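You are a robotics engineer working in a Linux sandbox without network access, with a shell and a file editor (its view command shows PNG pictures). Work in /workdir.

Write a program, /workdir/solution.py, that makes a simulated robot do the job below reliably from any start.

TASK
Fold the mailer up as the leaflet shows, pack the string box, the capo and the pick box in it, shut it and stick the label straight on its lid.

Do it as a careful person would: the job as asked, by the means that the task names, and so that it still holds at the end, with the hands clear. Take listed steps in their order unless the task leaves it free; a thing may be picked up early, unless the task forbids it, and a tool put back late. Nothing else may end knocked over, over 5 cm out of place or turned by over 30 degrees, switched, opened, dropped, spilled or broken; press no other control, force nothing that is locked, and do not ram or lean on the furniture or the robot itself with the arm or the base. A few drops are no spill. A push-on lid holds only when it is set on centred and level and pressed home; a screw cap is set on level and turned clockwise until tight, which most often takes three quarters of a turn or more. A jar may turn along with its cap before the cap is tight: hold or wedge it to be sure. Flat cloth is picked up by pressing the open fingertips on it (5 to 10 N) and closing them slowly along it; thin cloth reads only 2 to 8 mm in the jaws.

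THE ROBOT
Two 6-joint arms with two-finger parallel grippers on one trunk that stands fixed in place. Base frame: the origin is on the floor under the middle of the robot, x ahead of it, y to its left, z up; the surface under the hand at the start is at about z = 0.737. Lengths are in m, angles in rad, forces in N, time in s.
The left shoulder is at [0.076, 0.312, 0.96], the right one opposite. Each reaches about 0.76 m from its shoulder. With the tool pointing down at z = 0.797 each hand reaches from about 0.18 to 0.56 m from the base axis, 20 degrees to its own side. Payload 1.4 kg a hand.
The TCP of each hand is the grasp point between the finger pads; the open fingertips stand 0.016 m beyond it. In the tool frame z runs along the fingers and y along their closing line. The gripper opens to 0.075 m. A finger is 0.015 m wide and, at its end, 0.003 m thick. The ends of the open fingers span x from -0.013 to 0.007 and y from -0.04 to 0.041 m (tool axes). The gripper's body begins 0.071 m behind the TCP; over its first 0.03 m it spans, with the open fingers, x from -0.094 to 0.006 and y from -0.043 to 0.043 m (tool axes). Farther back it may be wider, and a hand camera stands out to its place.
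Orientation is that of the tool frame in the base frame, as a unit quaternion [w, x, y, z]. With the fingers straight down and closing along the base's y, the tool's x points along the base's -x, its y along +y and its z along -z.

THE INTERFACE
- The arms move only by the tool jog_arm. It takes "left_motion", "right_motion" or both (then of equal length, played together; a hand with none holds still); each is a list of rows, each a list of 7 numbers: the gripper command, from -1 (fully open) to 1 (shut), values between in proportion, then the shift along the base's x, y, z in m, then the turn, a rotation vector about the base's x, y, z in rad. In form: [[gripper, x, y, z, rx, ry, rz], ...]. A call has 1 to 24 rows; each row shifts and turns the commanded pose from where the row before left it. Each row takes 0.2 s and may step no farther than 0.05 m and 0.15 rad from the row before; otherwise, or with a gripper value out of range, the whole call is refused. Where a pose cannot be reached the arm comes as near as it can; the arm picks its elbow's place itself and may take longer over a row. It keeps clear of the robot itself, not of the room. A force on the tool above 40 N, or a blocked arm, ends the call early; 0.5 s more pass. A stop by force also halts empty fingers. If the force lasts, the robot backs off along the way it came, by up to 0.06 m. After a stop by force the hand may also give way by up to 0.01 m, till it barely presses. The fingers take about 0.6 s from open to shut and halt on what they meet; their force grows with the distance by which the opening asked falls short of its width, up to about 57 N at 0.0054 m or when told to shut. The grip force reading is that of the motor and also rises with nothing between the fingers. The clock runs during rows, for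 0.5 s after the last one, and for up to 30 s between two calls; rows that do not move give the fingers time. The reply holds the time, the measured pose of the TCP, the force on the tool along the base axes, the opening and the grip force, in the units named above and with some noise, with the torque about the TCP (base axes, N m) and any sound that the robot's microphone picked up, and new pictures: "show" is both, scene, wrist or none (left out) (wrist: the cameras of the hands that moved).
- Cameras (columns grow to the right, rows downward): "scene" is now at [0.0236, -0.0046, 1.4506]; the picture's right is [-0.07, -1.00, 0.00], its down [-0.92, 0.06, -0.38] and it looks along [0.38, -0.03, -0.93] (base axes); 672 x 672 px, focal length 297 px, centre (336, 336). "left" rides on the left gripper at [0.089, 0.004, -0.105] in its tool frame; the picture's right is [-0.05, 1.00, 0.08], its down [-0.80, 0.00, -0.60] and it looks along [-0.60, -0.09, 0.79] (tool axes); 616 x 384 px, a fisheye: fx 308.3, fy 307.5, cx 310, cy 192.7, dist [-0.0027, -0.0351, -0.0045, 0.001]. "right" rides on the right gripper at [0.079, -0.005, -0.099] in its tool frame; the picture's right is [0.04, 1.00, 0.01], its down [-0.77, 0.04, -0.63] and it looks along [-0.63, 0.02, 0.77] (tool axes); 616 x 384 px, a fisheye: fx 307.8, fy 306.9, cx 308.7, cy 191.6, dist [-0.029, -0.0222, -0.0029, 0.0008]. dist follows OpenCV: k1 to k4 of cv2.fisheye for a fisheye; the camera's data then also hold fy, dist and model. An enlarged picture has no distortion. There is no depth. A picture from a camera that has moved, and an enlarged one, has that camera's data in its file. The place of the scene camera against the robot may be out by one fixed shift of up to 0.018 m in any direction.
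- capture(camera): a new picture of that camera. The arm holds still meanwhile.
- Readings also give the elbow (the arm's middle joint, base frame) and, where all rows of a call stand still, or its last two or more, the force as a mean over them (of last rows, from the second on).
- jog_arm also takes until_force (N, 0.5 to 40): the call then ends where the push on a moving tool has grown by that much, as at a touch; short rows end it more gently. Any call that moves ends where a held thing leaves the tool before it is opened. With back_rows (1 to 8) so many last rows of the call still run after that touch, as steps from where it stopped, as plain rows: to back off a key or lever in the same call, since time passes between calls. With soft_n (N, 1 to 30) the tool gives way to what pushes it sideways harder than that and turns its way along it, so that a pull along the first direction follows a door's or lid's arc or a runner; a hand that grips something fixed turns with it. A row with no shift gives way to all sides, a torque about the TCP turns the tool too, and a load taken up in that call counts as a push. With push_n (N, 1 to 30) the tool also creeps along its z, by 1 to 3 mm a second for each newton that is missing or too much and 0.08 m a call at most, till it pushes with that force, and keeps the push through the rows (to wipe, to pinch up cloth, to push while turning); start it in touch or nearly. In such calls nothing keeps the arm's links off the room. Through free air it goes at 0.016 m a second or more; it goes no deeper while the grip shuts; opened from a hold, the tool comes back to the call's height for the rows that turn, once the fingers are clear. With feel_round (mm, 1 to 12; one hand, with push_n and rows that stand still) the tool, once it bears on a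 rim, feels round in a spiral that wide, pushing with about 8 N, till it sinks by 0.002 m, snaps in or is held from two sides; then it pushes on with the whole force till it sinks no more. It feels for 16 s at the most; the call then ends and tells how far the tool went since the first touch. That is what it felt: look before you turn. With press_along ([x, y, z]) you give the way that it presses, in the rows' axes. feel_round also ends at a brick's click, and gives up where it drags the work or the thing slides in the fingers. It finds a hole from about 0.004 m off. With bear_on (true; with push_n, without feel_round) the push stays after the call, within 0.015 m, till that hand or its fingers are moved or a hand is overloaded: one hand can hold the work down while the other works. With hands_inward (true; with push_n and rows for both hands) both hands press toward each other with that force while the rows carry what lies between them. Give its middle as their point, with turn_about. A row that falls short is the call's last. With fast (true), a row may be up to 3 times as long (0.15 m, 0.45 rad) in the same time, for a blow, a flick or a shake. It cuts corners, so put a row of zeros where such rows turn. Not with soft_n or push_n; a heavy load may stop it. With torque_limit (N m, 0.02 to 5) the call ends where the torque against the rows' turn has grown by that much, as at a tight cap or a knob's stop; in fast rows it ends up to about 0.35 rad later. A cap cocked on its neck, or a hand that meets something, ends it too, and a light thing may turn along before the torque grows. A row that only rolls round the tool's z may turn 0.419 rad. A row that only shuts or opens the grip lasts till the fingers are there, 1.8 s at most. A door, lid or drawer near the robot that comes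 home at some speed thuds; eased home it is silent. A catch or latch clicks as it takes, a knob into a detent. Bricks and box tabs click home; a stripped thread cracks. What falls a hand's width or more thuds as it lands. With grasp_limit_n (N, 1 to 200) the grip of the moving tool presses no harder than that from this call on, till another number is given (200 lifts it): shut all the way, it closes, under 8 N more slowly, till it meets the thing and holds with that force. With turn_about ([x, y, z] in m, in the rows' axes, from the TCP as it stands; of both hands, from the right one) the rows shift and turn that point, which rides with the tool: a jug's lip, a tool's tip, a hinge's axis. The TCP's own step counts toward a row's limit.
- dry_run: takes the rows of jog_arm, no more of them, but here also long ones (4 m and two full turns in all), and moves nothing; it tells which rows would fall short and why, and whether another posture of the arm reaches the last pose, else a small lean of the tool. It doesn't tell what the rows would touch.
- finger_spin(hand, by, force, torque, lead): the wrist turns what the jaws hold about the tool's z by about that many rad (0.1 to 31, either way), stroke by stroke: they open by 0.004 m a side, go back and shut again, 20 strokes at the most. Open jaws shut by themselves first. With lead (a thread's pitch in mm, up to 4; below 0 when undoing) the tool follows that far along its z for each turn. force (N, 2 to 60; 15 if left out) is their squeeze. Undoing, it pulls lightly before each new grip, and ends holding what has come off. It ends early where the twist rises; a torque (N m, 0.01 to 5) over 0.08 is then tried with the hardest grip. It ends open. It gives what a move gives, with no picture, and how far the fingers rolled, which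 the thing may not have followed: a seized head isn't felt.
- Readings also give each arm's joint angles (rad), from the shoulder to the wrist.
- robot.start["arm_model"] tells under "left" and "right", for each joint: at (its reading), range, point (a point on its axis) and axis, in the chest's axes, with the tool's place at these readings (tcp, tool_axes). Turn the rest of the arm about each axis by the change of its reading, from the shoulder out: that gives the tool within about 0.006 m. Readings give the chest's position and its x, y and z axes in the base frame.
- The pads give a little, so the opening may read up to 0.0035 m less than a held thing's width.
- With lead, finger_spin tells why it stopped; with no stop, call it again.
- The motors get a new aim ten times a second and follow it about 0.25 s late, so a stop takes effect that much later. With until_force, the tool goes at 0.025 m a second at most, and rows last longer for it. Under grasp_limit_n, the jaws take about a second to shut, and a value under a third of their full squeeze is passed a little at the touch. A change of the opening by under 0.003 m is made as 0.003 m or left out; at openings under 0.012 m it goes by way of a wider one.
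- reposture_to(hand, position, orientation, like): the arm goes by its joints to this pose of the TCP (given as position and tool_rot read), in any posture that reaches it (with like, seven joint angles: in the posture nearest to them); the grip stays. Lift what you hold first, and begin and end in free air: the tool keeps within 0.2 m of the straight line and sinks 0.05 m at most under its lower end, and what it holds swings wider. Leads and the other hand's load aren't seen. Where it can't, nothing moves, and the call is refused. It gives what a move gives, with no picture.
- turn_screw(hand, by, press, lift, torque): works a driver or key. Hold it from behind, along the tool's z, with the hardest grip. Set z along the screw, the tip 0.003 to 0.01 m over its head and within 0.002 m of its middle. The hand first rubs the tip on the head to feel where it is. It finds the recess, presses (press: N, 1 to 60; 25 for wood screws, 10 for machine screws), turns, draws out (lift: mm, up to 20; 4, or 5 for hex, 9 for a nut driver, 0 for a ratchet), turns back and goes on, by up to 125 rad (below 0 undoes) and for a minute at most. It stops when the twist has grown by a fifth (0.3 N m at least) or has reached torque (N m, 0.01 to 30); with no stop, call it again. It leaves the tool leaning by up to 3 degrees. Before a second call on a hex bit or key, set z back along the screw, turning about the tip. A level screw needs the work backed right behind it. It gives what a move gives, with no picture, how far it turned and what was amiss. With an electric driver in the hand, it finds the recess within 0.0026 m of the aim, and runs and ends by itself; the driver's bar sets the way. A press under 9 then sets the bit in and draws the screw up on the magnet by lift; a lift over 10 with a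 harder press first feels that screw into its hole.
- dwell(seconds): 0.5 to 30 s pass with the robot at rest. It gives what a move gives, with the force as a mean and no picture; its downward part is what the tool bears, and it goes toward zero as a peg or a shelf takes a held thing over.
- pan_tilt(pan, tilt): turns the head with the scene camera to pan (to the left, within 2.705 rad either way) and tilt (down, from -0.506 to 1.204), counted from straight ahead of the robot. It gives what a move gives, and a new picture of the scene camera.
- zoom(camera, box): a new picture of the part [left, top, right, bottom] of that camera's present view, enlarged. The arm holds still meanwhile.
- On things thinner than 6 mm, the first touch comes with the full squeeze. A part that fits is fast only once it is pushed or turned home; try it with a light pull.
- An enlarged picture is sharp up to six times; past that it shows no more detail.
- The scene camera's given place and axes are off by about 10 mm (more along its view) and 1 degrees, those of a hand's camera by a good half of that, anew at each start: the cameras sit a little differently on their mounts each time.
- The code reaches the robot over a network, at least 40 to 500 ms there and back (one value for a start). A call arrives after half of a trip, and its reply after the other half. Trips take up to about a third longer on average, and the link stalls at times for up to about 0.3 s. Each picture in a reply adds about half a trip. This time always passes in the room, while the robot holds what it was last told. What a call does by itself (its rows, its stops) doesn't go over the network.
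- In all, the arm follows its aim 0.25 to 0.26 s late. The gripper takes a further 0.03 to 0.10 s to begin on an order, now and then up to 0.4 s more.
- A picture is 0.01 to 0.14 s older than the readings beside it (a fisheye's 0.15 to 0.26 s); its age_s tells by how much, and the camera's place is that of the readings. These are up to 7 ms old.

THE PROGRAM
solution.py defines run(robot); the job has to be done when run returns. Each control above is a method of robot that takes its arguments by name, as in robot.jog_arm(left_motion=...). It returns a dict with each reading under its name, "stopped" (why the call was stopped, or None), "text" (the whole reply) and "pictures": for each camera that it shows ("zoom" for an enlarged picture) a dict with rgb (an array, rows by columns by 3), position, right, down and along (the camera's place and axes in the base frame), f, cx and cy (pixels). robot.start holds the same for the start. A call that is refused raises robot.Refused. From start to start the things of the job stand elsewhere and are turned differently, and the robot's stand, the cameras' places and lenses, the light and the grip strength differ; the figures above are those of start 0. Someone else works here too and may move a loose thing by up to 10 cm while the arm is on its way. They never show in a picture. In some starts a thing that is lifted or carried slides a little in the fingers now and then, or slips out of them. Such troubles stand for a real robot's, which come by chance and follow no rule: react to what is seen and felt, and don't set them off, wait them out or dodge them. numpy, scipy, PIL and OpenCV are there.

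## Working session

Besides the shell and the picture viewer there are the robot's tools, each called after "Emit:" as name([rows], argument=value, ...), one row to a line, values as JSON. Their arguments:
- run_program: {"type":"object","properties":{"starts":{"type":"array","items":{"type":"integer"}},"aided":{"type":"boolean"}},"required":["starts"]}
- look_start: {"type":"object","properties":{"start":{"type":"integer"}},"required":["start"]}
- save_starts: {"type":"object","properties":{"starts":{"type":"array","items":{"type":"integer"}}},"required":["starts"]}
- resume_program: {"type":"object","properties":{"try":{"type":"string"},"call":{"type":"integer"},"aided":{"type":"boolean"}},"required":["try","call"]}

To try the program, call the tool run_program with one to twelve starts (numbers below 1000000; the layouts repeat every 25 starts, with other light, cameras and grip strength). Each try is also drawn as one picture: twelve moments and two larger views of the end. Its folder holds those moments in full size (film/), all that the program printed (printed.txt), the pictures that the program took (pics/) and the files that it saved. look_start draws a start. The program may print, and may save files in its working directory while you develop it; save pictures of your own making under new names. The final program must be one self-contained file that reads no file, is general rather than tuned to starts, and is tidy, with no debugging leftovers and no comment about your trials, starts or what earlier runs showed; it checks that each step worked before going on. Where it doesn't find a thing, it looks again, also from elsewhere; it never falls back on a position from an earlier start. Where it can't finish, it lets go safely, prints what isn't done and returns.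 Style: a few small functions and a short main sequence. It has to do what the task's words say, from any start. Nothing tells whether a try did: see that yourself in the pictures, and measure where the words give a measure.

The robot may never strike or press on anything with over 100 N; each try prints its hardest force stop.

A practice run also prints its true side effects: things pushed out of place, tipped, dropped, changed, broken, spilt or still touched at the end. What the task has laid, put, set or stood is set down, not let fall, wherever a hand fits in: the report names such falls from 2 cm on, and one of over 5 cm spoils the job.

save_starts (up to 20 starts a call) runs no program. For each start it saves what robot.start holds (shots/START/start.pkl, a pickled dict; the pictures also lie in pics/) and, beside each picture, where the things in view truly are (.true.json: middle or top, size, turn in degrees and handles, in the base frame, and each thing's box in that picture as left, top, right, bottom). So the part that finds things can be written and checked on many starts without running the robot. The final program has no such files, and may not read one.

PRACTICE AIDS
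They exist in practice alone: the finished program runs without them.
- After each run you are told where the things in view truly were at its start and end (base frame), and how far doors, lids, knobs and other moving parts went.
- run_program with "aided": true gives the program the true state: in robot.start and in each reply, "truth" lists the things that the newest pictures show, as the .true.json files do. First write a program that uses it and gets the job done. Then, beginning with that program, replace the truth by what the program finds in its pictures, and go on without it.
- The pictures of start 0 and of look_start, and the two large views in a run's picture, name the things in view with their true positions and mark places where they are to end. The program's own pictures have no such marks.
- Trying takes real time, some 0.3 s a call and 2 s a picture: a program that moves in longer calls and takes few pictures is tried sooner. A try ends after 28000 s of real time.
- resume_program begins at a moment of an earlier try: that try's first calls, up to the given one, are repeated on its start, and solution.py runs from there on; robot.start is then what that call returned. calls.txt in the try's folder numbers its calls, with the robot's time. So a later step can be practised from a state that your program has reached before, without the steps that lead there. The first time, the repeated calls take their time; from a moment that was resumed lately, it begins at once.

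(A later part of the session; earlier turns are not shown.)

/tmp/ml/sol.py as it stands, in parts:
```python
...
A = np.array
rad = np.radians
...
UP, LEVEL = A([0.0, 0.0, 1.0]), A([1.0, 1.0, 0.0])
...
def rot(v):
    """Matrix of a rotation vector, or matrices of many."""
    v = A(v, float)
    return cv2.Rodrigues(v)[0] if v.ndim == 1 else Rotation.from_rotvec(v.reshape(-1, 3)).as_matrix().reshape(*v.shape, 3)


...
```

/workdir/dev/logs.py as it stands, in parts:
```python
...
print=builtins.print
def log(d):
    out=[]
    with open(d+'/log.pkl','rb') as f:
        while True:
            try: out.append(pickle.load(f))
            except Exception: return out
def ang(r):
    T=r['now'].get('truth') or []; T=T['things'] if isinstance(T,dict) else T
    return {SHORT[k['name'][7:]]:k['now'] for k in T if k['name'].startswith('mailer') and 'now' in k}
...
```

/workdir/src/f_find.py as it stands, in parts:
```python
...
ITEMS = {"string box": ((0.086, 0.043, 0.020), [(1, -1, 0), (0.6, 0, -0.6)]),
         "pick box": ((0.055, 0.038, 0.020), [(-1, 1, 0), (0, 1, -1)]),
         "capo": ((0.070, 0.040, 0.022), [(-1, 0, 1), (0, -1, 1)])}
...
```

```bash
cd /workdir && sed -n 1,12p src/f_find.py; cat > /tmp/s1.py <<'EOF'
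exec(open('/workdir/dev/logs.py').read())
for d in sorted(sum((glob.glob(f'/workdir/runs/{a}_*') for a in sys.argv[1:]),[])):
    if not os.path.exists(d+'/log.pkl'): continue
    L=log(d); last=None; print(d[14:])
    for k,r in enumerate(L):
        t=r['now'].get('truth') or []; t=t['things'] if isinstance(t,dict) else t
        T={x['name']:x for x in t}
        if 'mailer' not in T or not all(n in T for n in ITEMS): continue
        m=T['mailer']; R=rot(UP*rad(m['yaw'])); out=[]; key=[]
        for n in ITEMS:
            p=(A(T[n]['centre'])-m['centre'])@R*1000; s=A(T[n]['size'])*1000
            out.append(f"{n[:4]} {p.round().astype(int)} y{(T[n]['yaw']-m['yaw'])%180:.0f} front {p[1]-max(s[:2])/2:.0f} size {s.round().astype(int)}"); key+=list(p)
        key=A(key)
        if np.abs(key).max()>90: continue
        if last is None or np.abs(key-last).max()>2:
            a=ang(r); print('  ',r['n'],r['by'][-1][:14],' | '.join(out),'lid %.0f'%a.get('lid',-1)); last=key
EOF
python3 /tmp/s1.py 126 | cut -c1-260
```

```text
# ---------------------------------------------------------------- finding things

TABLE = 0.74        # the table's height, to within 0.015 m
LABEL_HEIGHT = 0.0744
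# The things to pack: size, and weights of log red, green and blue whose least sum marks the colour.
ITEMS = {"string box": ((0.086, 0.043, 0.020), [(1, -1, 0), (0.6, 0, -0.6)]),
         "pick box": ((0.055, 0.038, 0.020), [(-1, 1, 0), (0, 1, -1)]),
         "capo": ((0.070, 0.040, 0.022), [(-1, 0, 1), (0, -1, 1)])}
NAME_FIELD = A([0.885, 0.455])      # the share of their length and width that the white field on top takes up


def rectangle(length, width, n=8):
126_start104
   596 put_one_in:199 stri [54  4 11] y91 front -36 size [79 39 19] | pick [-55  -5  45] y90 front -32 size [54 38 21] | capo [-2  2 12] y90 front -36 size [75 43 21] lid -0
   597 settle:884 stri [54  4 11] y91 front -36 size [79 39 19] | pick [-55  -5  42] y90 front -32 size [54 38 21] | capo [-2  2 12] y90 front -36 size [75 43 21] lid -0
   599 put_one_in:199 stri [54  4 11] y91 front -36 size [79 39 19] | pick [-54  -4  17] y90 front -31 size [54 38 21] | capo [-2  2 12] y90 front -36 size [75 43 21] lid -0
   600 put_one_in:199 stri [54  4 11] y91 front -36 size [79 39 19] | pick [-55  -5  12] y90 front -32 size [54 38 21] | capo [-2  2 12] y90 front -36 size [75 43 21] lid -0
   612 move_mailer:14 stri [54  2 11] y91 front -38 size [79 39 19] | pick [-56  -8  12] y91 front -35 size [54 38 21] | capo [-1  0 12] y90 front -37 size [75 43 21] lid -1
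   627 step:2073 stri [55  4 11] y92 front -35 size [79 39 19] | pick [-55  -8  12] y91 front -35 size [54 38 21] | capo [ 0  1 12] y91 front -37 size [75 43 21] lid -2
   651 move_mailer:14 stri [56  4 11] y91 front -36 size [79 39 19] | pick [-54  -8  12] y91 front -35 size [54 38 21] | capo [-2  2 12] y90 front -36 size [75 43 21] lid -1
   728 lead_lid_down: stri [58  2 11] y90 front -37 size [79 39 19] | pick [-57  -8  12] y91 front -35 size [54 38 21] | capo [-2  2 12] y89 front -36 size [75 43 21] lid 48
   761 let_go:1354 stri [57  2 11] y90 front -37 size [79 39 19] | pick [-57 -10  12] y93 front -37 size [54 38 21] | capo [-4  2 12] y90 front -36 size [75 43 21] lid 91
126_start108
   742 put_one_in:199 stri [53 -4 11] y90 front -46 size [83 41 20] | pick [-53 -10  43] y90 front -37 size [54 37 20] | capo [-2  1 13] y90 front -32 size [65 37 23] lid 0
   743 put_one_in:199 stri [53 -4 11] y90 front -46 size [83 41 20] | pick [-53 -11  18] y90 front -38 size [54 37 20] | capo [-2  1 13] y90 front -32 size [65 37 23] lid 0
   744 put_one_in:199 stri [53 -4 11] y90 front -46 size [83 41 20] | pick [-54 -11  11] y90 front -38 size [54 37 20] | capo [-2  1 13] y90 front -32 size [65 37 23] lid 0
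   755 move_mailer:14 stri [53 -5 11] y91 front -47 size [83 41 20] | pick [-55 -16  11] y91 front -43 size [54 37 20] | capo [-2 -1 13] y91 front -34 size [65 37 23] lid -1
   806 step:2073 stri [53 -7 11] y90 front -49 size [83 41 20] | pick [-55 -16  11] y90 front -43 size [54 37 20] | capo [-2 -3 13] y90 front -35 size [65 37 23] lid 2
   857 track:893 stri [54 -9 11] y90 front -50 size [83 41 20] | pick [-55 -19  11] y91 front -46 size [54 37 20] | capo [-1 -4 13] y91 front -36 size [65 37 23] lid 78
   879 let_go:1354 stri [55 -7 11] y90 front -49 size [83 41 20] | pick [-56 -18  11] y91 front -45 size [54 37 20] | capo [-1 -2 13] y91 front -34 size [65 37 23] lid -1
126_start110
   536 travel:969 stri [51 -8 11] y89 front -51 size [87 43 20] | pick [-56  -8  90] y90 front -36 size [56 39 21] | capo [-3  1 12] y90 front -36 size [75 43 22] lid 0
   538 put_one_in:199 stri [51 -8 11] y89 front -51 size [87 43 20] | pick [-54  -5  39] y90 front -33 size [56 39 21] | capo [-3  1 12] y90 front -36 size [75 43 22] lid 0
   539 settle:884 stri [51 -8 11] y89 front -51 size [87 43 20] | pick [-56  -8  35] y90 front -36 size [56 39 21] | capo [-3  1 12] y90 front -36 size [75 43 22] lid 0
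   541 settle:884 stri [51 -8 11] y89 front -51 size [87 43 20] | pick [-54  -6  39] y90 front -34 size [56 39 21] | capo [-3  1 12] y90 front -36 size [75 43 22] lid 0
   543 put_one_in:199 stri [51 -8 11] y89 front -51 size [87 43 20] | pick [-55  -6  18] y90 front -34 size [56 39 21] | capo [-3  1 12] y90 front -36 size [75 43 22] lid 0
   544 put_one_in:199 stri [51 -8 11] y89 front -51 size [87 43 20] | pick [-58  -6  12] y90 front -34 size [56 39 21] | capo [-3  1 12] y90 front -36 size [75 43 22] lid 0
   558 step:2073 stri [51 -6 11] y90 front -49 size [87 43 20] | pick [-58  -7  12] y91 front -35 size [56 39 21] | capo [-4  1 12] y90 front -36 size [75 43 22] lid -1
   571 move_mailer:14 stri [55 -8 11] y89 front -51 size [87 43 20] | pick [-58  -7  12] y90 front -35 size [56 39 21] | capo [ 0  1 12] y90 front -37 size [75 43 22] lid -1
   641 lead_lid_down: stri [55 -8 11] y90 front -51 size [87 43 20] | pick [-57  -9  12] y91 front -37 size [56 39 21] | capo [ 0 -1 12] y90 front -38 size [75 43 22] lid 16
   654 lead_lid_down: stri [ 56 -10  11] y88 front -53 size [87 43 20] | pick [-58  -7  12] y90 front -35 size [56 39 21] | capo [ 0  0 12] y89 front -38 size [75 43 22] lid 43
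126_start111
   521 put_one_in:199 stri [52 -6 11] y89 front -50 size [87 43 21] | pick [-55 -12  39] y91 front -39 size [55 38 20] | capo [-1  0 12] y90 front -35 size [70 40 23] lid 0
   523 put_one_in:199 stri [52 -6 11] y89 front -50 size [87 43 21] | pick [-55 -12  17] y91 front -39 size [55 38 20] | capo [-1  0 12] y90 front -35 size [70 40 23] lid 0
   524 put_one_in:199 stri [52 -6 11] y89 front -50 size [87 43 21] | pick [-57 -11  11] y91 front -39 size [55 38 20] | capo [-1  0 12] y90 front -35 size [70 40 23] lid 0
   535 move_mailer:14 stri [ 55 -13  11] y87 front -56 size [87 43 21] | pick [-54 -13  11] y91 front -41 size [55 38 20] | capo [ 5 -4 12] y88 front -39 size [70 40 23] lid -1
   591 let_go:1354 stri [ 56 -15  11] y87 front -58 size [87 43 21] | pick [-54 -15  11] y90 front -43 size [55 38 20] | capo [ 5 -7 12] y88 front -42 size [70 40 23] lid 1
   645 track:893 stri [ 56 -13  11] y87 front -56 size [87 43 21] | pick [-55 -15  11] y91 front -43 size [55 38 20] | capo [ 5 -5 12] y88 front -40 size [70 40 23] lid 48
   647 lead_lid_down: stri [ 57 -15  11] y86 front -59 size [87 43 21] | pick [-55 -14  11] y90 front -42 size [55 38 20] | capo [ 6 -6 12] y87 front -41 size [70 40 23] lid 50
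   675 move_mailer:14 stri [ 58 -10  12] y86 front -54 size [87 43 21] | pick [-54 -13  11] y91 front -41 size [55 38 20] | capo [ 6 -5 12] y87 front -40 size [70 40 23] lid -1
   751 track:893 stri [ 61 -10  11] y86 front -53 size [87 43 21] | pick [-55 -16  11] y93 front -43 size [55 38 20] | capo [ 6 -5 12] y88 front -40 size [70 40 23] lid 68
   780 track:893 stri [ 62 -12  11] y85 front -55 size [87 43 21] | pick [-56 -17  11] y93 front -45 size [55 38 20] | capo [ 6 -6 12] y88 front -41 size [70 40 23] lid 55
   797 track:893 stri [ 63 -14  11] y85 front -58 size [87 43 21] | pick [-56 -20  11] y93 front -47 size [55 38 20] | capo [ 6 -8 12] y87 front -43 size [70 40 23] lid 69
   825 let_go:1354 stri [ 62 -11  11] y86 front -55 size [87 43 21] | pick [-56 -21  11] y94 front -49 size [55 38 20] | capo [ 6 -8 12] y88 front -43 size [70 40 23] lid -1
   856 track:893 stri [63 -9 13] y86 front -53 size [87 43 21] | pick [-56 -20  13] y93 front -48 size [55 38 20] | capo [ 7 -6 14] y87 front -41 size [70 40 23] lid 51
   857 crease_tuck:21 stri [ 63 -10  11] y86 front -54 size [87 43 21] | pick [-56 -20  11] y92 front -48 size [55 38 20] | capo [ 7 -6 12] y87 front -41 size [70 40 23] lid 42
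   875 lead_lid_down: stri [ 63 -12  11] y85 front -56 size [87 43 21] | pick [-57 -21  11] y92 front -49 size [55 38 20] | capo [ 7 -8 12] y87 front -43 size [70 40 23] lid 63
   876 track:893 stri [ 63 -10  11] y86 front -54 size [87 43 21] | pick [-57 -21  11] y94 front -49 size [55 38 20] | capo [ 7 -7 12] y88 front -42 size [70 40 23] lid 67
   901 track:893 stri [ 64 -11  13] y87 front -55 size [87 43 21] | pick [-57 -20  13] y93 front -48 size [55 38 20] | capo [ 8 -7 14] y87 front -42 size [70 40 23] lid 55
   913 track:893 stri [ 64 -11  11] y88 front -55 size [87 43 21] | pick [-57 -21  11] y93 front -49 size [55 38 20] | capo [ 8 -7 12] y88 front -42 size [70 40 23] lid 52
   918 track:893 stri [ 65 -13  11] y87 front -57 size [87 43 21] | pick [-58 -21  11] y93 front -48 size [55 38 20] | capo [ 8 -8 12] y87 front -43 size [70 40 23] lid 67
126_start114
   575 put_one_in:199 stri [54  1 12] y90 front -44 size [89 44 20] | pick [-52 -14  49] y90 front -43 size [58 40 21] | capo [-1  2 13] y90 front -33 size [70 40 24] lid 0
   576 settle:884 stri [54  1 12] y90 front -44 size [89 44 20] | pick [-52 -14  44] y90 front -43 size [58 40 21] | capo [-1  2 13] y90 front -33 size [70 40 24] lid 0
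   577 put_one_in:199 stri [54  1 12] y90 front -44 size [89 44 20] | pick [-52 -14  18] y90 front -43 size [58 40 21] | capo [-1  2 13] y90 front -33 size [70 40 24] lid 0
   578 put_one_in:199 stri [54  1 12] y90 front -44 size [89 44 20] | pick [-53 -14  12] y90 front -43 size [58 40 21] | capo [-1  2 13] y90 front -33 size [70 40 24] lid 0
   620 step:2073 stri [53  2 12] y91 front -42 size [89 44 20] | pick [-54 -12  12] y91 front -41 size [58 40 21] | capo [-2  5 13] y90 front -30 size [70 40 24] lid -0
   694 let_go:1354 stri [52  1 12] y91 front -44 size [89 44 20] | pick [-54 -14  12] y91 front -43 size [58 40 21] | capo [-2  3 13] y90 front -32 size [70 40 24] lid 14
   711 track:893 stri [53  2 12] y90 front -42 size [89 44 20] | pick [-54 -12  12] y90 front -41 size [58 40 21] | capo [-2  4 13] y90 front -31 size [70 40 24] lid 42
   717 track:893 stri [56  1 12] y91 front -44 size [89 44 20] | pick [-52 -13  12] y91 front -42 size [58 40 21] | capo [ 0  4 13] y91 front -31 size [70 40 24] lid 55
   720 track:893 stri [54  1 12] y91 front -44 size [89 44 20] | pick [-54 -13  12] y91 front -42 size [58 40 21] | capo [-1  4 13] y91 front -31 size [70 40 24] lid 72
   743 move_mailer:14 stri [54 -2 12] y89 front -46 size [89 44 20] | pick [-55 -13  12] y91 front -42 size [58 40 21] | capo [-1  2 13] y90 front -33 size [70 40 24] lid -1
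126_start115
   528 put_one_in:199 stri [52  3 11] y90 front -42 size [89 44 19] | pick [-54 -15  41] y90 front -43 size [57 40 20] | capo [-3 -2 13] y90 front -38 size [73 42 23] lid 0
   529 settle:884 stri [52  3 11] y90 front -42 size [89 44 19] | pick [-55 -15  38] y90 front -43 size [57 40 20] | capo [-3 -2 13] y90 front -38 size [73 42 23] lid 0
   530 put_one_in:199 stri [52  3 11] y90 front -42 size [89 44 19] | pick [-53 -14  14] y90 front -42 size [57 40 20] | capo [-3 -2 13] y90 front -38 size [73 42 23] lid 0
   531 put_one_in:199 stri [52  3 11] y90 front -42 size [89 44 19] | pick [-55 -14  12] y90 front -42 size [57 40 20] | capo [-3 -2 13] y90 front -38 size [73 42 23] lid 0
   605 step:2073 stri [51  2 11] y89 front -42 size [89 44 19] | pick [-55 -16  12] y90 front -45 size [57 40 20] | capo [-2 -2 13] y90 front -38 size [73 42 23] lid 1
   656 lead_lid_down: stri [52  2 11] y89 front -42 size [89 44 19] | pick [-57 -16  12] y90 front -45 size [57 40 20] | capo [-2 -2 13] y90 front -38 size [73 42 23] lid 46
126_start116
   687 put_one_in:199 stri [53 -8 13] y91 front -52 size [88 43 21] | pick [-52 -13  46] y90 front -41 size [56 39 20] | capo [ 0  1 13] y90 front -34 size [69 39 22] lid -1
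   689 put_one_in:199 stri [53 -8 13] y91 front -52 size [88 43 21] | pick [-52 -13  19] y90 front -41 size [56 39 20] | capo [ 0  1 13] y90 front -34 size [69 39 22] lid -1
   690 put_one_in:199 stri [53 -8 13] y91 front -52 size [88 43 21] | pick [-53 -13  12] y91 front -41 size [56 39 20] | capo [ 0  1 13] y90 front -34 size [69 39 22] lid -1
   701 move_mailer:14 stri [48 -9 13] y89 front -53 size [88 43 21] | pick [-60  -6  12] y88 front -34 size [56 39 20] | capo [-8  5 13] y88 front -29 size [69 39 22] lid -1
   801 track:893 stri [ 47 -11  13] y88 front -55 size [88 43 21] | pick [-63  -7  12] y88 front -35 size [56 39 20] | capo [-8  5 13] y88 front -29 size [69 39 22] lid 40
   804 lead_lid_down: stri [ 50 -10  13] y89 front -54 size [88 43 21] | pick [-61  -5  12] y88 front -33 size [56 39 20] | capo [-8  7 13] y88 front -27 size [69 39 22] lid 49
126_start118
   588 put_one_in:199 stri [ 48 -12  12] y88 front -53 size [83 41 22] | pick [-54  -8  40] y90 front -38 size [59 41 22] | capo [-7 -4 13] y89 front -40 size [72 41 23] lid 0
   590 put_one_in:199 stri [ 48 -12  12] y88 front -53 size [83 41 22] | pick [-53  -9  14] y90 front -38 size [59 41 22] | capo [-7 -4 13] y89 front -40 size [72 41 23] lid 0
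   591 put_one_in:199 stri [ 48 -12  12] y88 front -53 size [83 41 22] | pick [-53  -9  12] y90 front -38 size [59 41 22] | capo [-7 -4 13] y89 front -40 size [72 41 23] lid 0
   727 track:893 stri [ 48 -12  12] y88 front -54 size [83 41 22] | pick [-56 -10  12] y90 front -39 size [59 41 22] | capo [-9 -4 13] y90 front -40 size [72 41 23] lid 49
126_start119
   547 travel:969 stri [52  2 12] y89 front -39 size [81 40 21] | pick [-55   5  89] y89 front -21 size [53 37 20] | capo [-2  4 13] y89 front -30 size [68 39 22] lid 0
   549 put_one_in:199 stri [52  2 12] y89 front -39 size [81 40 21] | pick [-55   7  38] y89 front -19 size [53 37 20] | capo [-2  4 13] y89 front -30 size [68 39 22] lid 0
   550 settle:884 stri [52  2 12] y89 front -39 size [81 40 21] | pick [-56   4  36] y89 front -22 size [53 37 20] | capo [-2  4 13] y89 front -30 size [68 39 22] lid 0
   551 settle:884 stri [52  2 12] y89 front -39 size [81 40 21] | pick [-55   2  34] y89 front -24 size [53 37 20] | capo [-2  4 13] y89 front -30 size [68 39 22] lid 0
   553 settle:884 stri [52  2 12] y89 front -39 size [81 40 21] | pick [-55   3  37] y89 front -23 size [53 37 20] | capo [-2  4 13] y89 front -30 size [68 39 22] lid 0
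   554 put_one_in:199 stri [52  2 12] y89 front -39 size [81 40 21] | pick [-55   5  15] y89 front -21 size [53 37 20] | capo [-2  4 13] y89 front -30 size [68 39 22] lid 0
   555 put_one_in:199 stri [52  2 12] y89 front -39 size [81 40 21] | pick [-55   5  11] y89 front -21 size [53 37 20] | capo [-2  4 13] y89 front -30 size [68 39 22] lid 0
   569 let_go:1356 stri [52  1 12] y89 front -40 size [81 40 21] | pick [-48   6  11] y95 front -20 size [53 37 20] | capo [-3  3 13] y89 front -31 size [68 39 22] lid 0
   579 move_mailer:14 stri [48  0 12] y90 front -41 size [81 40 21] | pick [-54   4  11] y97 front -23 size [53 37 20] | capo [-9  1 13] y90 front -33 size [68 39 22] lid -1
   595 settle:884 stri [47  0 12] y90 front -41 size [81 40 21] | pick [-56   1  11] y98 front -25 size [53 37 20] | capo [-10   0  13] y91 front -34 size [68 39 22] lid -1
   628 move_mailer:14 stri [49 -3 12] y90 front -43 size [81 40 21] | pick [-54   0  11] y98 front -27 size [53 37 20] | capo [-9 -3 13] y90 front -37 size [68 39 22] lid -1
   706 track:893 stri [49 -6 12] y89 front -46 size [81 40 21] | pick [-55  -2  11] y98 front -29 size [53 37 20] | capo [-9 -5 13] y90 front -39 size [68 39 22] lid 26
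   737 lead_lid_down: stri [49 -7 12] y88 front -47 size [81 40 21] | pick [-57  -2  11] y97 front -29 size [53 37 20] | capo [-10  -5  13] y89 front -39 size [68 39 22] lid 91
   754 move_mailer:14 stri [50 -3 12] y89 front -44 size [81 40 21] | pick [-55  -3  11] y98 front -29 size [53 37 20] | capo [-9 -4 13] y90 front -38 size [68 39 22] lid -1
   767 move_mailer:14 stri [49 -8 12] y88 front -48 size [81 40 21] | pick [-55  -5  12] y96 front -32 size [53 37 20] | capo [-10  -8  13] y89 front -42 size [68 39 22] lid -1
   781 move_mailer:14 stri [49 -7 12] y89 front -48 size [81 40 21] | pick [-55  -9  11] y97 front -35 size [53 37 20] | capo [-10  -9  13] y89 front -43 size [68 39 22] lid -1
126_start120
   619 travel:969 stri [53 -4 11] y90 front -48 size [88 43 20] | pick [-54 -15  90] y92 front -44 size [57 39 21] | capo [-1  3 13] y90 front -32 size [71 40 24] lid 0
   621 put_one_in:199 stri [53 -4 11] y90 front -48 size [88 43 20] | pick [-54 -14  37] y92 front -43 size [57 39 21] | capo [-1  3 13] y90 front -32 size [71 40 24] lid 0
   622 settle:884 stri [53 -4 11] y90 front -48 size [88 43 20] | pick [-54 -14  35] y92 front -43 size [57 39 21] | capo [-1  3 13] y90 front -32 size [71 40 24] lid 0
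   623 put_one_in:199 stri [53 -4 11] y90 front -48 size [88 43 20] | pick [-54 -12  17] y91 front -41 size [57 39 21] | capo [-1  3 13] y90 front -32 size [71 40 24] lid 0
   624 put_one_in:199 stri [53 -4 11] y90 front -48 size [88 43 20] | pick [-55 -11  12] y92 front -40 size [57 39 21] | capo [-1  3 13] y90 front -32 size [71 40 24] lid 0
   638 let_go:1356 stri [49 -3 11] y89 front -47 size [88 43 20] | pick [-56  -9  12] y92 front -38 size [57 39 21] | capo [-1  4 13] y91 front -31 size [71 40 24] lid 0
   682 step:2073 stri [50 -5 11] y89 front -49 size [88 43 20] | pick [-55 -12  12] y92 front -40 size [57 39 21] | capo [-2  2 13] y91 front -33 size [71 40 24] lid 1
   729 track:893 stri [50 -7 11] y88 front -51 size [88 43 20] | pick [-57 -12  12] y92 front -41 size [57 39 21] | capo [-2  1 13] y90 front -34 size [71 40 24] lid 51
   740 track:893 stri [52 -7 11] y87 front -51 size [88 43 20] | pick [-56 -11  12] y92 front -40 size [57 39 21] | capo [-1  2 13] y90 front -33 size [71 40 24] lid 84
   778 stick_label:22 stri [51 -8 11] y86 front -52 size [88 43 20] | pick [-56 -12  12] y90 front -40 size [57 39 21] | capo [-1  4 13] y89 front -31 size [71 40 24] lid 90
126_start121
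   554 close_view:100 stri [52  0 12] y90 front -45 size [89 44 21] | pick [-54  -1  90] y90 front -27 size [52 36 21] | capo [-1  1 12] y90 front -34 size [69 39 22] lid 0
   555 put_one_in:199 stri [52  0 12] y90 front -45 size [89 44 21] | pick [-54  -2  38] y90 front -28 size [52 36 21] | capo [-1  1 12] y90 front -34 size [69 39 22] lid 0
   556 settle:884 stri [52  0 12] y90 front -45 size [89 44 21] | pick [-54  -2  35] y90 front -28 size [52 36 21] | capo [-1  1 12] y90 front -34 size [69 39 22] lid 0
   557 put_one_in:199 stri [52  0 12] y90 front -45 size [89 44 21] | pick [-54  -1  14] y90 front -27 size [52 36 21] | capo [-1  1 12] y90 front -34 size [69 39 22] lid 0
   558 put_one_in:199 stri [52  0 12] y90 front -45 size [89 44 21] | pick [-54  -1  12] y90 front -27 size [52 36 21] | capo [-1  1 12] y90 front -34 size [69 39 22] lid 0
   571 let_go:1356 stri [49  0 12] y89 front -44 size [89 44 21] | pick [-55  -1  12] y90 front -27 size [52 36 21] | capo [-2  1 12] y90 front -33 size [69 39 22] lid 0
   655 crease_tuck:21 stri [49 -1 12] y89 front -46 size [89 44 21] | pick [-55  -3  12] y90 front -29 size [52 36 21] | capo [-2 -1 12] y90 front -36 size [69 39 22] lid 23
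   677 track:893 stri [51 -1 12] y89 front -46 size [89 44 21] | pick [-54  -3  12] y90 front -29 size [52 36 21] | capo [-1  0 12] y90 front -35 size [69 39 22] lid 58
   700 move_mailer:14 stri [52 -6 12] y87 front -51 size [89 44 21] | pick [-54  -4  12] y90 front -30 size [52 36 21] | capo [-1 -3 12] y89 front -37 size [69 39 22] lid -1
126_start123
   611 put_one_in:199 stri [54 -5 10] y89 front -46 size [81 40 18] | pick [-53 -19  47] y89 front -46 size [54 37 20] | capo [-2 -6 13] y89 front -44 size [75 43 23] lid 0
   612 settle:884 stri [54 -5 10] y89 front -46 size [81 40 18] | pick [-53 -18  43] y89 front -45 size [54 37 20] | capo [-2 -6 13] y89 front -44 size [75 43 23] lid 0
   613 put_one_in:199 stri [54 -5 10] y89 front -46 size [81 40 18] | pick [-53 -19  19] y89 front -46 size [54 37 20] | capo [-2 -6 13] y89 front -44 size [75 43 23] lid 0
   614 put_one_in:199 stri [54 -5 10] y89 front -46 size [81 40 18] | pick [-54 -18  11] y89 front -45 size [54 37 20] | capo [-2 -6 13] y89 front -44 size [75 43 23] lid 0
   656 step:2073 stri [54 -5 11] y90 front -46 size [81 40 18] | pick [-54 -21  12] y90 front -48 size [54 37 20] | capo [-2 -7 13] y90 front -45 size [75 43 23] lid -1
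   752 track:893 stri [55 -6 10] y90 front -46 size [81 40 18] | pick [-56 -21  11] y90 front -48 size [54 37 20] | capo [-3 -7 13] y89 front -44 size [75 43 23] lid 50
```

```bash
cd /workdir && ./tr 126_start116 810 | cut -c1-400; python3 dev/lg.py 126_start116 811 830 lr lid 2>&1 | cut -c1-200; tail -5 runs/126_start116/printed.txt | cut -c1-600
```

```text
813 peak err [13 0 -3] lid=91 tuck=89 wingL=88
814 done F15/1 err [13 -1 -3] wingR=89
816 look (0.351 -0.004 -93) wingR=89~79
817 flush True lid None ~100
819 flush True lid None ~90
821 - sticking the label on 0
821 no plan 
821 sticking the label on: the arms have no room for a move
823 done F1/1 
823 no plan travel
825 no plan travel
827 no plan travel
829 ERROR FAILED sticking the label on: Trouble('the arms do not get clear') [('label_lid', 2266), ('persist', 1537), ('let_go', 1360)]
829 END FAILED sticking the label on: Trouble('the arms do not get clear') t=1663 real 2831 cpu 307 MB 346
811 track  l[-1 -57 62] e[1 -1 0] F[0 1 3] g60 r[436 -64 203] e[2 1 -3] F[-1 0 0] g75 lid=86.0 box[2 -13 1 3 t0] 
812 track  l[-1 -57 59] e[1 -1 -1] F[0 2 3] g60 r[436 -64 203] e[2 1 -3] F[0 0 1] g75 lid=88.8 box[2 -13 1 3 t0] 
813 lead_lid_d  l[-3 -59 54] e[3 1 3] F[-3 -1 15] g60 r[436 -64 203] e[2 1 -3] F[-1 0 0] g75 lid=90.9 box[2 -13 1 3 t0] 
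814 lead_lid_d  l[2 -59 123] e[-2 1 5] F[1 1 0] g60 r[436 -64 203] e[2 1 -3] F[-1 0 -1] g75 lid=90.9 box[1 -13 1 3 t0] 
815 travel  l[-466 -212 197] e[-3 1 3] F[-1 1 0] g75 r[436 -64 203] e[2 1 -3] F[0 0 0] g75  box[1 -13 1 3 t0] 
817      box[0 0 1 0 t0] 
822 draw_back  l[-475 -174 199] e[-3 2 3] F[1 0 0] g75 r[431 -76 203] e[2 1 -3] F[0 0 0] g75  
823 draw_back  l[-475 -174 199] e[-3 2 3] F[-1 0 0] g75 r[430 -78 211] e[1 2 -3] F[0 1 0] g75  
824 draw_back  l[-472 -175 201] e[-3 2 2] F[2 -2 0] g75 r[430 -78 211] e[1 2 -3] F[-1 0 0] g75  
825 draw_back  l[-472 -175 201] e[-3 1 2] F[0 -1 0] g75 r[429 -80 218] e[1 2 -2] F[0 0 -1] g75  
826 draw_back  l[-469 -177 202] e[-3 2 4] F[0 0 0] g75 r[429 -80 218] e[1 2 -2] F[1 1 -1] g75  
827 draw_back  l[-469 -177 202] e[-3 2 5] F[0 1 0] g75 r[427 -82 226] e[2 2 -3] F[0 -2 -1] g75  
828 draw_back  l[-466 -178 203] e[-3 1 4] F[1 -2 -2] g75 r[427 -82 227] e[1 2 -3] F[0 0 0] g75  
829 draw_back  l[-466 -178 203] e[-2 1 4] F[-1 0 -1] g75 r[426 -83 234] e[1 2 -2] F[1 0 1] g75  
```

```bash
cd /workdir && cat src/e_rig.py
```

```text
# ---------------------------------------------------------------- moving

OPEN = 0.075


class Pose(NamedTuple):
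    """A waypoint: the point between the fingertips, the tool's axes, the opening and the force to press with."""
    p: np.ndarray
    R: np.ndarray
    gap: float = 0.0
    force: np.ndarray = np.zeros(3)

    def toward(self, other, share):
        return Pose(self.p + (other.p - self.p) * share, rot(rotvec(other.R @ self.R.T) * share) @ self.R,
                    other.gap, self.force + (other.force - self.force) * share)

    def moved(self, by=0.0, **changes):
        return self._replace(p=self.p + by, **changes)

    def eased(self, by=0.0, **changes):
        """The pose without its force."""
        return self.moved(by, force=np.zeros(3), **changes)

    def back(self, distance, **changes):
        """The pose drawn back along the fingers."""
        return self.eased(-distance * self.R[:, 2], **changes)

    def carried(self, R, t):
        return Pose(R @ self.p + t, R @ self.R, self.gap, R @ self.force)


class Way(list):
    """Waypoints in named stretches."""

    def __init__(self, **stretches):
        super().__init__(pose for stretch in stretches.values() for pose in stretch)
        vars(self).update(stretches)

    def carried(self, R, t):
        return Way(**{name: [pose.carried(R, t) for pose in stretch] for name, stretch in vars(self).items()})


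class Block(NamedTuple):
    middle: np.ndarray
    axes: np.ndarray
    half: np.ndarray

    def distance(self, points):
        beyond = np.abs((points - self.middle) @ self.axes) - self.half
        return np.linalg.norm(np.maximum(beyond, 0), axis=-1) + np.minimum(beyond.max(-1), 0)


class Rig:
    """The robot, moved by true fingertip poses."""

    sounds, adrift = "", False

    def __init__(self, robot):
        self.robot, self.now = robot, dict(robot.start)
        self.arms = {h: Arm(self.now, h) for h in HANDS}
        self.world = World(self.arms)
        self.sent = {h: read_pose(self.now, h) for h in HANDS}      # the command, as the readings would give it
        self.goal = {h: Pose(*self.sent[h], OPEN) for h in HANDS}   # where the fingertips are meant to be
        self.obstacles = {"robot": Block((TRUNK_TOP[1] - 0.035) * UP, np.eye(3), TRUNK_TOP[1] * LEVEL + [0.03, 0, 0.035])}
        self.table = Block(np.zeros(3), np.eye(3), A([2, 2, 2]))    # the space over the table, until its edge is seen
        self.trim = {h: np.zeros(3) for h in HANDS}                 # what is added to make up for friction
        self.exits = {}                                             # the ways by which hands let go of what they hold
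        self.snags = {h: [] for h in HANDS}                         # postures in which an arm was stopped
        self.doubts = []                                            # places where a thing was not seen past the arms

    def call(self, control, **arguments):
        self.now.update(getattr(self.robot, control)(**arguments))
        self.sounds += "".join(re.findall(r"heard:.*", self.now["text"]))
        return self.now

    def heard(self, sound):
        return sound in self.sounds

    def gap(self, hand):
        return self.now[hand + "_finger_gap"]

    def joints(self, hand):
        return A(self.now[hand + "_joint angles"])[JOINTS]

    def pose(self, hand):
        self.world.reset(self.world.PLAY[hand], 0, 0)
        return self.world.true_pose(hand, self.joints(hand), *read_pose(self.now, hand))

    def miss(self, hand):
        return self.goal[hand].p - self.pose(hand)[0]

    def command_for(self, hand, pose):
        """The command that brings the fingertips to a true pose and makes them press as wanted."""
        arm, q = self.arms[hand], self.world.joints_for(hand, pose.p, pose.R, pose.force)
        q -= arm.sag(q)
        beyond = q - np.clip(q, arm.range[:, 0] + 0.01, arm.range[:, 1] - 0.01)
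        if (np.abs(beyond) > [0.04, 0.04, 0.5, 0.06, 0.06, 0.15]).any():
            raise Trouble(f"the {hand} hand cannot reach {np.round(pose.p, 3).tolist()}")
        return arm.forward(q - beyond + [0, beyond[2] / 2, 0, beyond[2] / 2, 0, 0])[:2]

    def interpolate(self, ways, step, turn, last):
        """Cut the hands' ways into steps that they take together."""
        steps = {h: [] for h in ways}
        for k in range(max(map(len, ways.values()))):
            to = {h: way[min(k, len(way) - 1)] for h, way in ways.items()}
            n = max(max((np.linalg.norm(to[h].p - last[h].p) + 0.002 * np.linalg.norm(to[h].force - last[h].force)) / step,
                        np.linalg.norm(rotvec(to[h].R @ last[h].R.T)) / turn, k == 0 or to[h].gap != last[h].gap) for h in ways)
            for h in ways:
                steps[h] += [last[h].toward(to[h], s) for s in np.linspace(0, 1, int(np.ceil(n - 1e-3)) + 1)[1:]]
            last = to
        return steps

    def rows(self, hand, poses):
        """The rows that take a hand's command through these poses."""
        rows = []
        for pose, (p1, R1) in [(pose, self.command_for(hand, pose.moved(self.trim[hand]))) for pose in poses]:
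            p0, R0 = self.sent[hand]
            shift, spin = p1 - R1 @ TIP - (p0 - R0 @ TIP), rotvec(R1 @ R0.T)
            shift, spin = shift / max(1, np.linalg.norm(shift) / 0.0499), spin / max(1, np.linalg.norm(spin) / 0.1499)
            self.sent[hand], self.goal[hand] = (p0 - R0 @ TIP + shift + rot(spin) @ R0 @ TIP, rot(spin) @ R0), pose
            rows.append([float(n) for n in (1 - 2 * pose.gap / OPEN, *shift, *spin)])
        return rows

    def move(self, ways, step=0.035, turn=0.13, wait=0, **options):
        """Take the hands along their waypoints. A stop takes both hands' commands back to where they are."""
        steps = {h: way + way[-1:] * wait for h, way in self.interpolate(ways, step, turn, self.goal).items()}
        while any(steps.values()):
            self.call("jog_arm", **{h + "_motion": self.rows(h, way[:24]) for h, way in steps.items()}, **options)
            done, stopped = 24, self.now["stopped"]
            if stopped or "out of reach" in self.now["text"]:
                meant, self.adrift = dict(self.goal), True
                for h in HANDS:
                    if stopped or h + " hand out of reach" in self.now["text"]:
                        self.sent[h], self.goal[h] = read_pose(self.now, h), Pose(*self.pose(h), meant[h].gap)
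                        self.trim[h] = np.zeros(3)
                slip = re.search(r"row (\d+).*left the tool", stopped or "")
                if not slip:
                    raise self.snag(ways)
                done = int(slip[1])
                self.move({h: [steps[h][done - 1] if h in steps else meant[h]] for h in HANDS}, step=0.015)
            steps = {h: way[done:] for h, way in steps.items()}

    def snag(self, hands):
        for hand in hands:
            self.snags[hand].append(self.joints(hand))
        return Trouble("an arm was held up on its way")

    def push(self, hand, way, **options):
        """Move a hand that pushes the card, while the hand that holds the card down pushes back."""
        hold = self.goal[OTHER[hand]]
        self.move({hand: way, OTHER[hand]: [hold.moved(force=hold.force * UP - 0.8 * pose.force * LEVEL) for pose in way]}, **options)

    def settle(self, *hands, within=0.0015, most=0.008):
        """Make up for the joints' friction; a hand that presses down keeps its height."""
        for _ in range(4):
            miss = {h: self.miss(h) * (LEVEL if self.goal[h].force.any() else 1) for h in hands}
            miss = {h: m for h, m in miss.items() if np.linalg.norm(m) > within}
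            if not miss:
                return
            for h in miss:
                self.trim[h] = np.clip(self.trim[h] + miss[h], -most, most)
            self.move({h: [self.goal[h]] for h in miss})

    def track(self, hand, way, stride=0.014, most=0.03):
        """Push card along waypoints, making up for what the hand stays behind, while the other hand holds against it."""
        other, path = OTHER[hand], self.interpolate({hand: way}, stride / 8, 0.035, self.goal)[hand]
        places, (p0, R0) = A([pose.p for pose in path]), self.pose(other)
        reached, stalls, drift = 0, 0, np.zeros(3)
        while reached < len(path) - 2 and stalls < 4:
            aim = min(reached + 8, len(path) - 1)
            self.push(hand, [path[aim].moved(drift)], step=stride / 1.5)
            p1, R1 = self.pose(other)
            drift = (p1 - p0 + np.cross(rotvec(R1 @ R0.T) * UP, places[aim] - p0) * (self.gap(other) > 0.001)) * LEVEL
            trim = self.trim[hand] + 0.8 * self.miss(hand)
            self.trim[hand] = trim / max(1, np.linalg.norm(trim) / most)
            misses = np.linalg.norm(places[reached:aim + 1] + drift - self.pose(hand)[0], axis=1)
            gain = (misses - 1e-4 * np.arange(len(misses))).argmin()
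            reached, stalls = reached + gain, 0 if gain else stalls + 1
            self.watch(hand, drift)
        self.world.x[self.world.BOX][:3] += (self.pose(other)[0] - p0) * LEVEL

    def watch(self, hand, drift):
        pass

    def room(self, points):
        return np.min([block.distance(points) for block in self.obstacles.values()], 0)

    def rate(self, hand, options, card, tips=0.0):
        """Costs and ball centres of a hand's options (dislike, waypoints). Fingertips that are to touch nothing need that much room."""
        arm, first, radii = self.arms[hand], 0 if tips else 2, np.maximum(RADII, tips * (np.arange(len(RADII)) < 2))
        p, R, gap, force = (A([[pose[k] for pose in way] for _, way in options]) for k in range(4))
        q, sent = arm.inverse(p, R), self.world.joints_for(hand, p, R, force)
        slack, centres = np.minimum(arm.slack(q), arm.slack(sent)).min(1), arm.balls(q, gap)
        lowest = (R[:, :, 2] @ HAND_CORNERS.T + gap[..., None] * (R[:, :, 2] @ CORNER_SPREAD.T)).min(2) + p[..., 2]
        support = np.where(force[..., 2] < -1, -self.table.distance(p), 1)
        swept = np.concatenate([centres, (centres[:, 1:] + centres[:, :-1]) / 2], 1)
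        room = np.c_[2 * (lowest - self.at(0, 0, 4)[2]), (self.room(swept) - radii).min(2), support].min(1)
        cost, fit = np.full(len(options), np.inf), (slack > 0.01) & (room > -0.003)
        near = cKDTree(card).query(centres[fit, :, first:], distance_upper_bound=0.065 + tips)[0] - radii[first:]
        cost[fit] = (short(near, 0.001, 0.0015) + short(near, LEEWAY[first:], 0.007) + short(near, 0.04, 0.009) * (tips > 0)).max(2).sum(1)
        cost += A([o[0] for o in options]) + short(room, 0.02, 0.006) + short(slack, 0.2, 0.07)
        for snag in self.snags[hand]:
            cost += 15 * np.exp(-8 * ((q - snag) ** 2).sum(2).min(1))
        return cost, np.stack([centres, arm.balls(sent, gap)], 2)

    def weigh(self, plans, tips=0.0, least=np.inf):
        """The least cost of the hands' plans (options, card to keep clear of) together, and the ways that have it."""
        plans, rated, ways = {**plans, **{h: ([(0, [self.goal[h]])], None) for h in HANDS if h not in plans}}, [], None
        for hand, (options, card) in plans.items():
            cost, balls = self.rate(hand, options, [-UP] if card is None else card, tips)
            rated.append((hand, np.zeros(1) if card is None else cost, balls))
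            if rated[-1][1].min() >= least:
                return np.inf, None
        (one, cost1, balls1), (two, cost2, balls2) = sorted(rated, key=lambda r: len(r[1]))
        for i in np.argsort(cost1)[:30]:
            for rivals in np.array_split(np.argsort(cost2), 1 + len(cost2) // 100):
                rivals = rivals[cost1[i] + cost2[rivals] < least]
                if not len(rivals):
                    break
                apart = distance_apart(balls1[i], balls2[rivals])
                cost = np.where(apart > -0.003, cost1[i] + cost2[rivals] + short(apart, 0.04, 0.006), np.inf)
                if cost.min() < least:
                    least, ways = cost.min(), {one: plans[one][0][i][1], two: plans[two][0][rivals[cost.argmin()]][1]}
        return (least, ways) if ways else (np.inf, None)

    def best(self, plans, tips=0.0):
        ways = self.weigh(plans, tips)[1]
        if not ways:
            raise Trouble("the arms have no room for a move")
        return {h: ways[h] for h in plans}

    def travel(self, targets, tips=0.004):
        """Take the hands to these poses through free air, with that much room for the fingertips and what they hold."""
        def ways(hand):
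            arm, a, b = self.arms[hand], self.goal[hand], targets[hand]
            q0, q1 = arm.inverse(a.p, a.R), arm.inverse(b.p, b.R)
            line = np.clip(q0 + np.outer(np.interp(range(1, 27), (4, 23), (0, 1)), q1 - q0), *(arm.range + [0.06, -0.06]).T)
            for lift, aside, fold_in in product((0, 0.07, 0.15, 0.25, 0.4, 0.6), (0, 0.15, 0.35), (0, 0.5, 1)):
                detour = A([-aside, -lift * (1 + fold_in), lift * fold_in * 1.2, 0, 0, 0])
                q = np.clip(line + np.outer(np.interp(range(1, 27), (0, 6, 21, 27), (0, 1, 1, 0)), detour),
                            np.minimum(line, arm.range[:, 0] + 0.15), np.maximum(line, arm.range[:, 1] - 0.15))
                yield 4 * np.abs(detour).sum(), [*map(Pose, *arm.forward(q)[:2], [a.gap] * 12 + [b.gap] * 14), b]
        moving = [h for h in targets if not np.allclose(targets[h].p, self.goal[h].p)]
        if moving:
            self.trim.update({h: np.zeros(3) for h in moving})
            best = self.best({h: (list(ways(h)), self.world.card()) for h in moving}, tips)
            self.move({h: way[2::3] for h, way in best.items()}, step=0.045, turn=0.145)

    def parked(self, hand, swing=0.9):
        """A pose out of the head's sight of the table, turned as near to this far outward as there is room."""
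        options = [(3 * abs(angle - swing), [Pose(self.arms[hand].points[0] * LEVEL + turn @ [0.235, 0, 0.95], turn @ DOWN, OPEN)])
                   for angle in np.arange(-0.7, 1.3, 0.1) for turn in [rot(-UP * SIDE[hand] * angle)]]
        return options[self.rate(hand, options, [-UP])[0].argmin()][1][0]

    def park(self, swing=0.9):
        self.travel({h: self.parked(h, swing) for h in HANDS})
        self.realign()

    def realign(self):
        """A stop leaves the hands' commands off the readings; set them anew, in free air."""
        for hand in HANDS * self.adrift:
            (p, R), self.sent[hand] = self.sent[hand], read_pose(self.now, hand)
            with suppress(self.robot.Refused):
                self.call("reposture_to", hand=hand, position=(p - R @ TIP).tolist(), like=self.now[hand + "_joint angles"],
                          orientation=np.roll(Rotation.from_matrix(R).as_quat(), 1).tolist())
                self.sent[hand] = p, R
        self.adrift = False

    def view(self, name):
        self.call("dwell", seconds=0.5)
        return self.world.aim(View(self.call("capture", camera=name)["pictures"][name], name, self.now, self.arms))

    def close_view(self, centre, half):
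        """An enlarged picture of the scene around a point."""
        head = self.head
        head.p, head.R = head.told
        uv, size = head.project(centre), head.f[0] * half / ((centre - head.p) @ head.R[:, 2])
        corner = np.clip(uv - size, 0, A(head.rgb.shape[1::-1]) - 1 - 2 * size).astype(int)
        box = left, top, right, bottom = [int(n) for n in (*corner, *(corner + int(2 * size)))]
        view = View(self.call("zoom", camera="scene", box=box)["pictures"]["zoom"], "scene", self.now, self.arms)
        view.room, view.card = cv2.resize(head.room[top:bottom, left:right], view.rgb.shape[1::-1]), head.card
        return self.world.aim(view)

    def turn_head(self, pan, tilt):
        self.head = View(self.call("pan_tilt", pan=pan, tilt=tilt)["pictures"]["scene"], "scene", self.now, self.arms)
        return self.head

    # Places and ways in the mailer's frame (mm, degrees).

    def at(self, u, v, w=0):
        R, t = self.world.box()
        return t + R @ A([u, v, w]) / 1000

    def way(self, u, v, w=0):
        return self.world.box()[0] @ unit([u, v, w])

    def local(self, p):
        R, t = self.world.box()
        return (p - t) @ R * 1000
```

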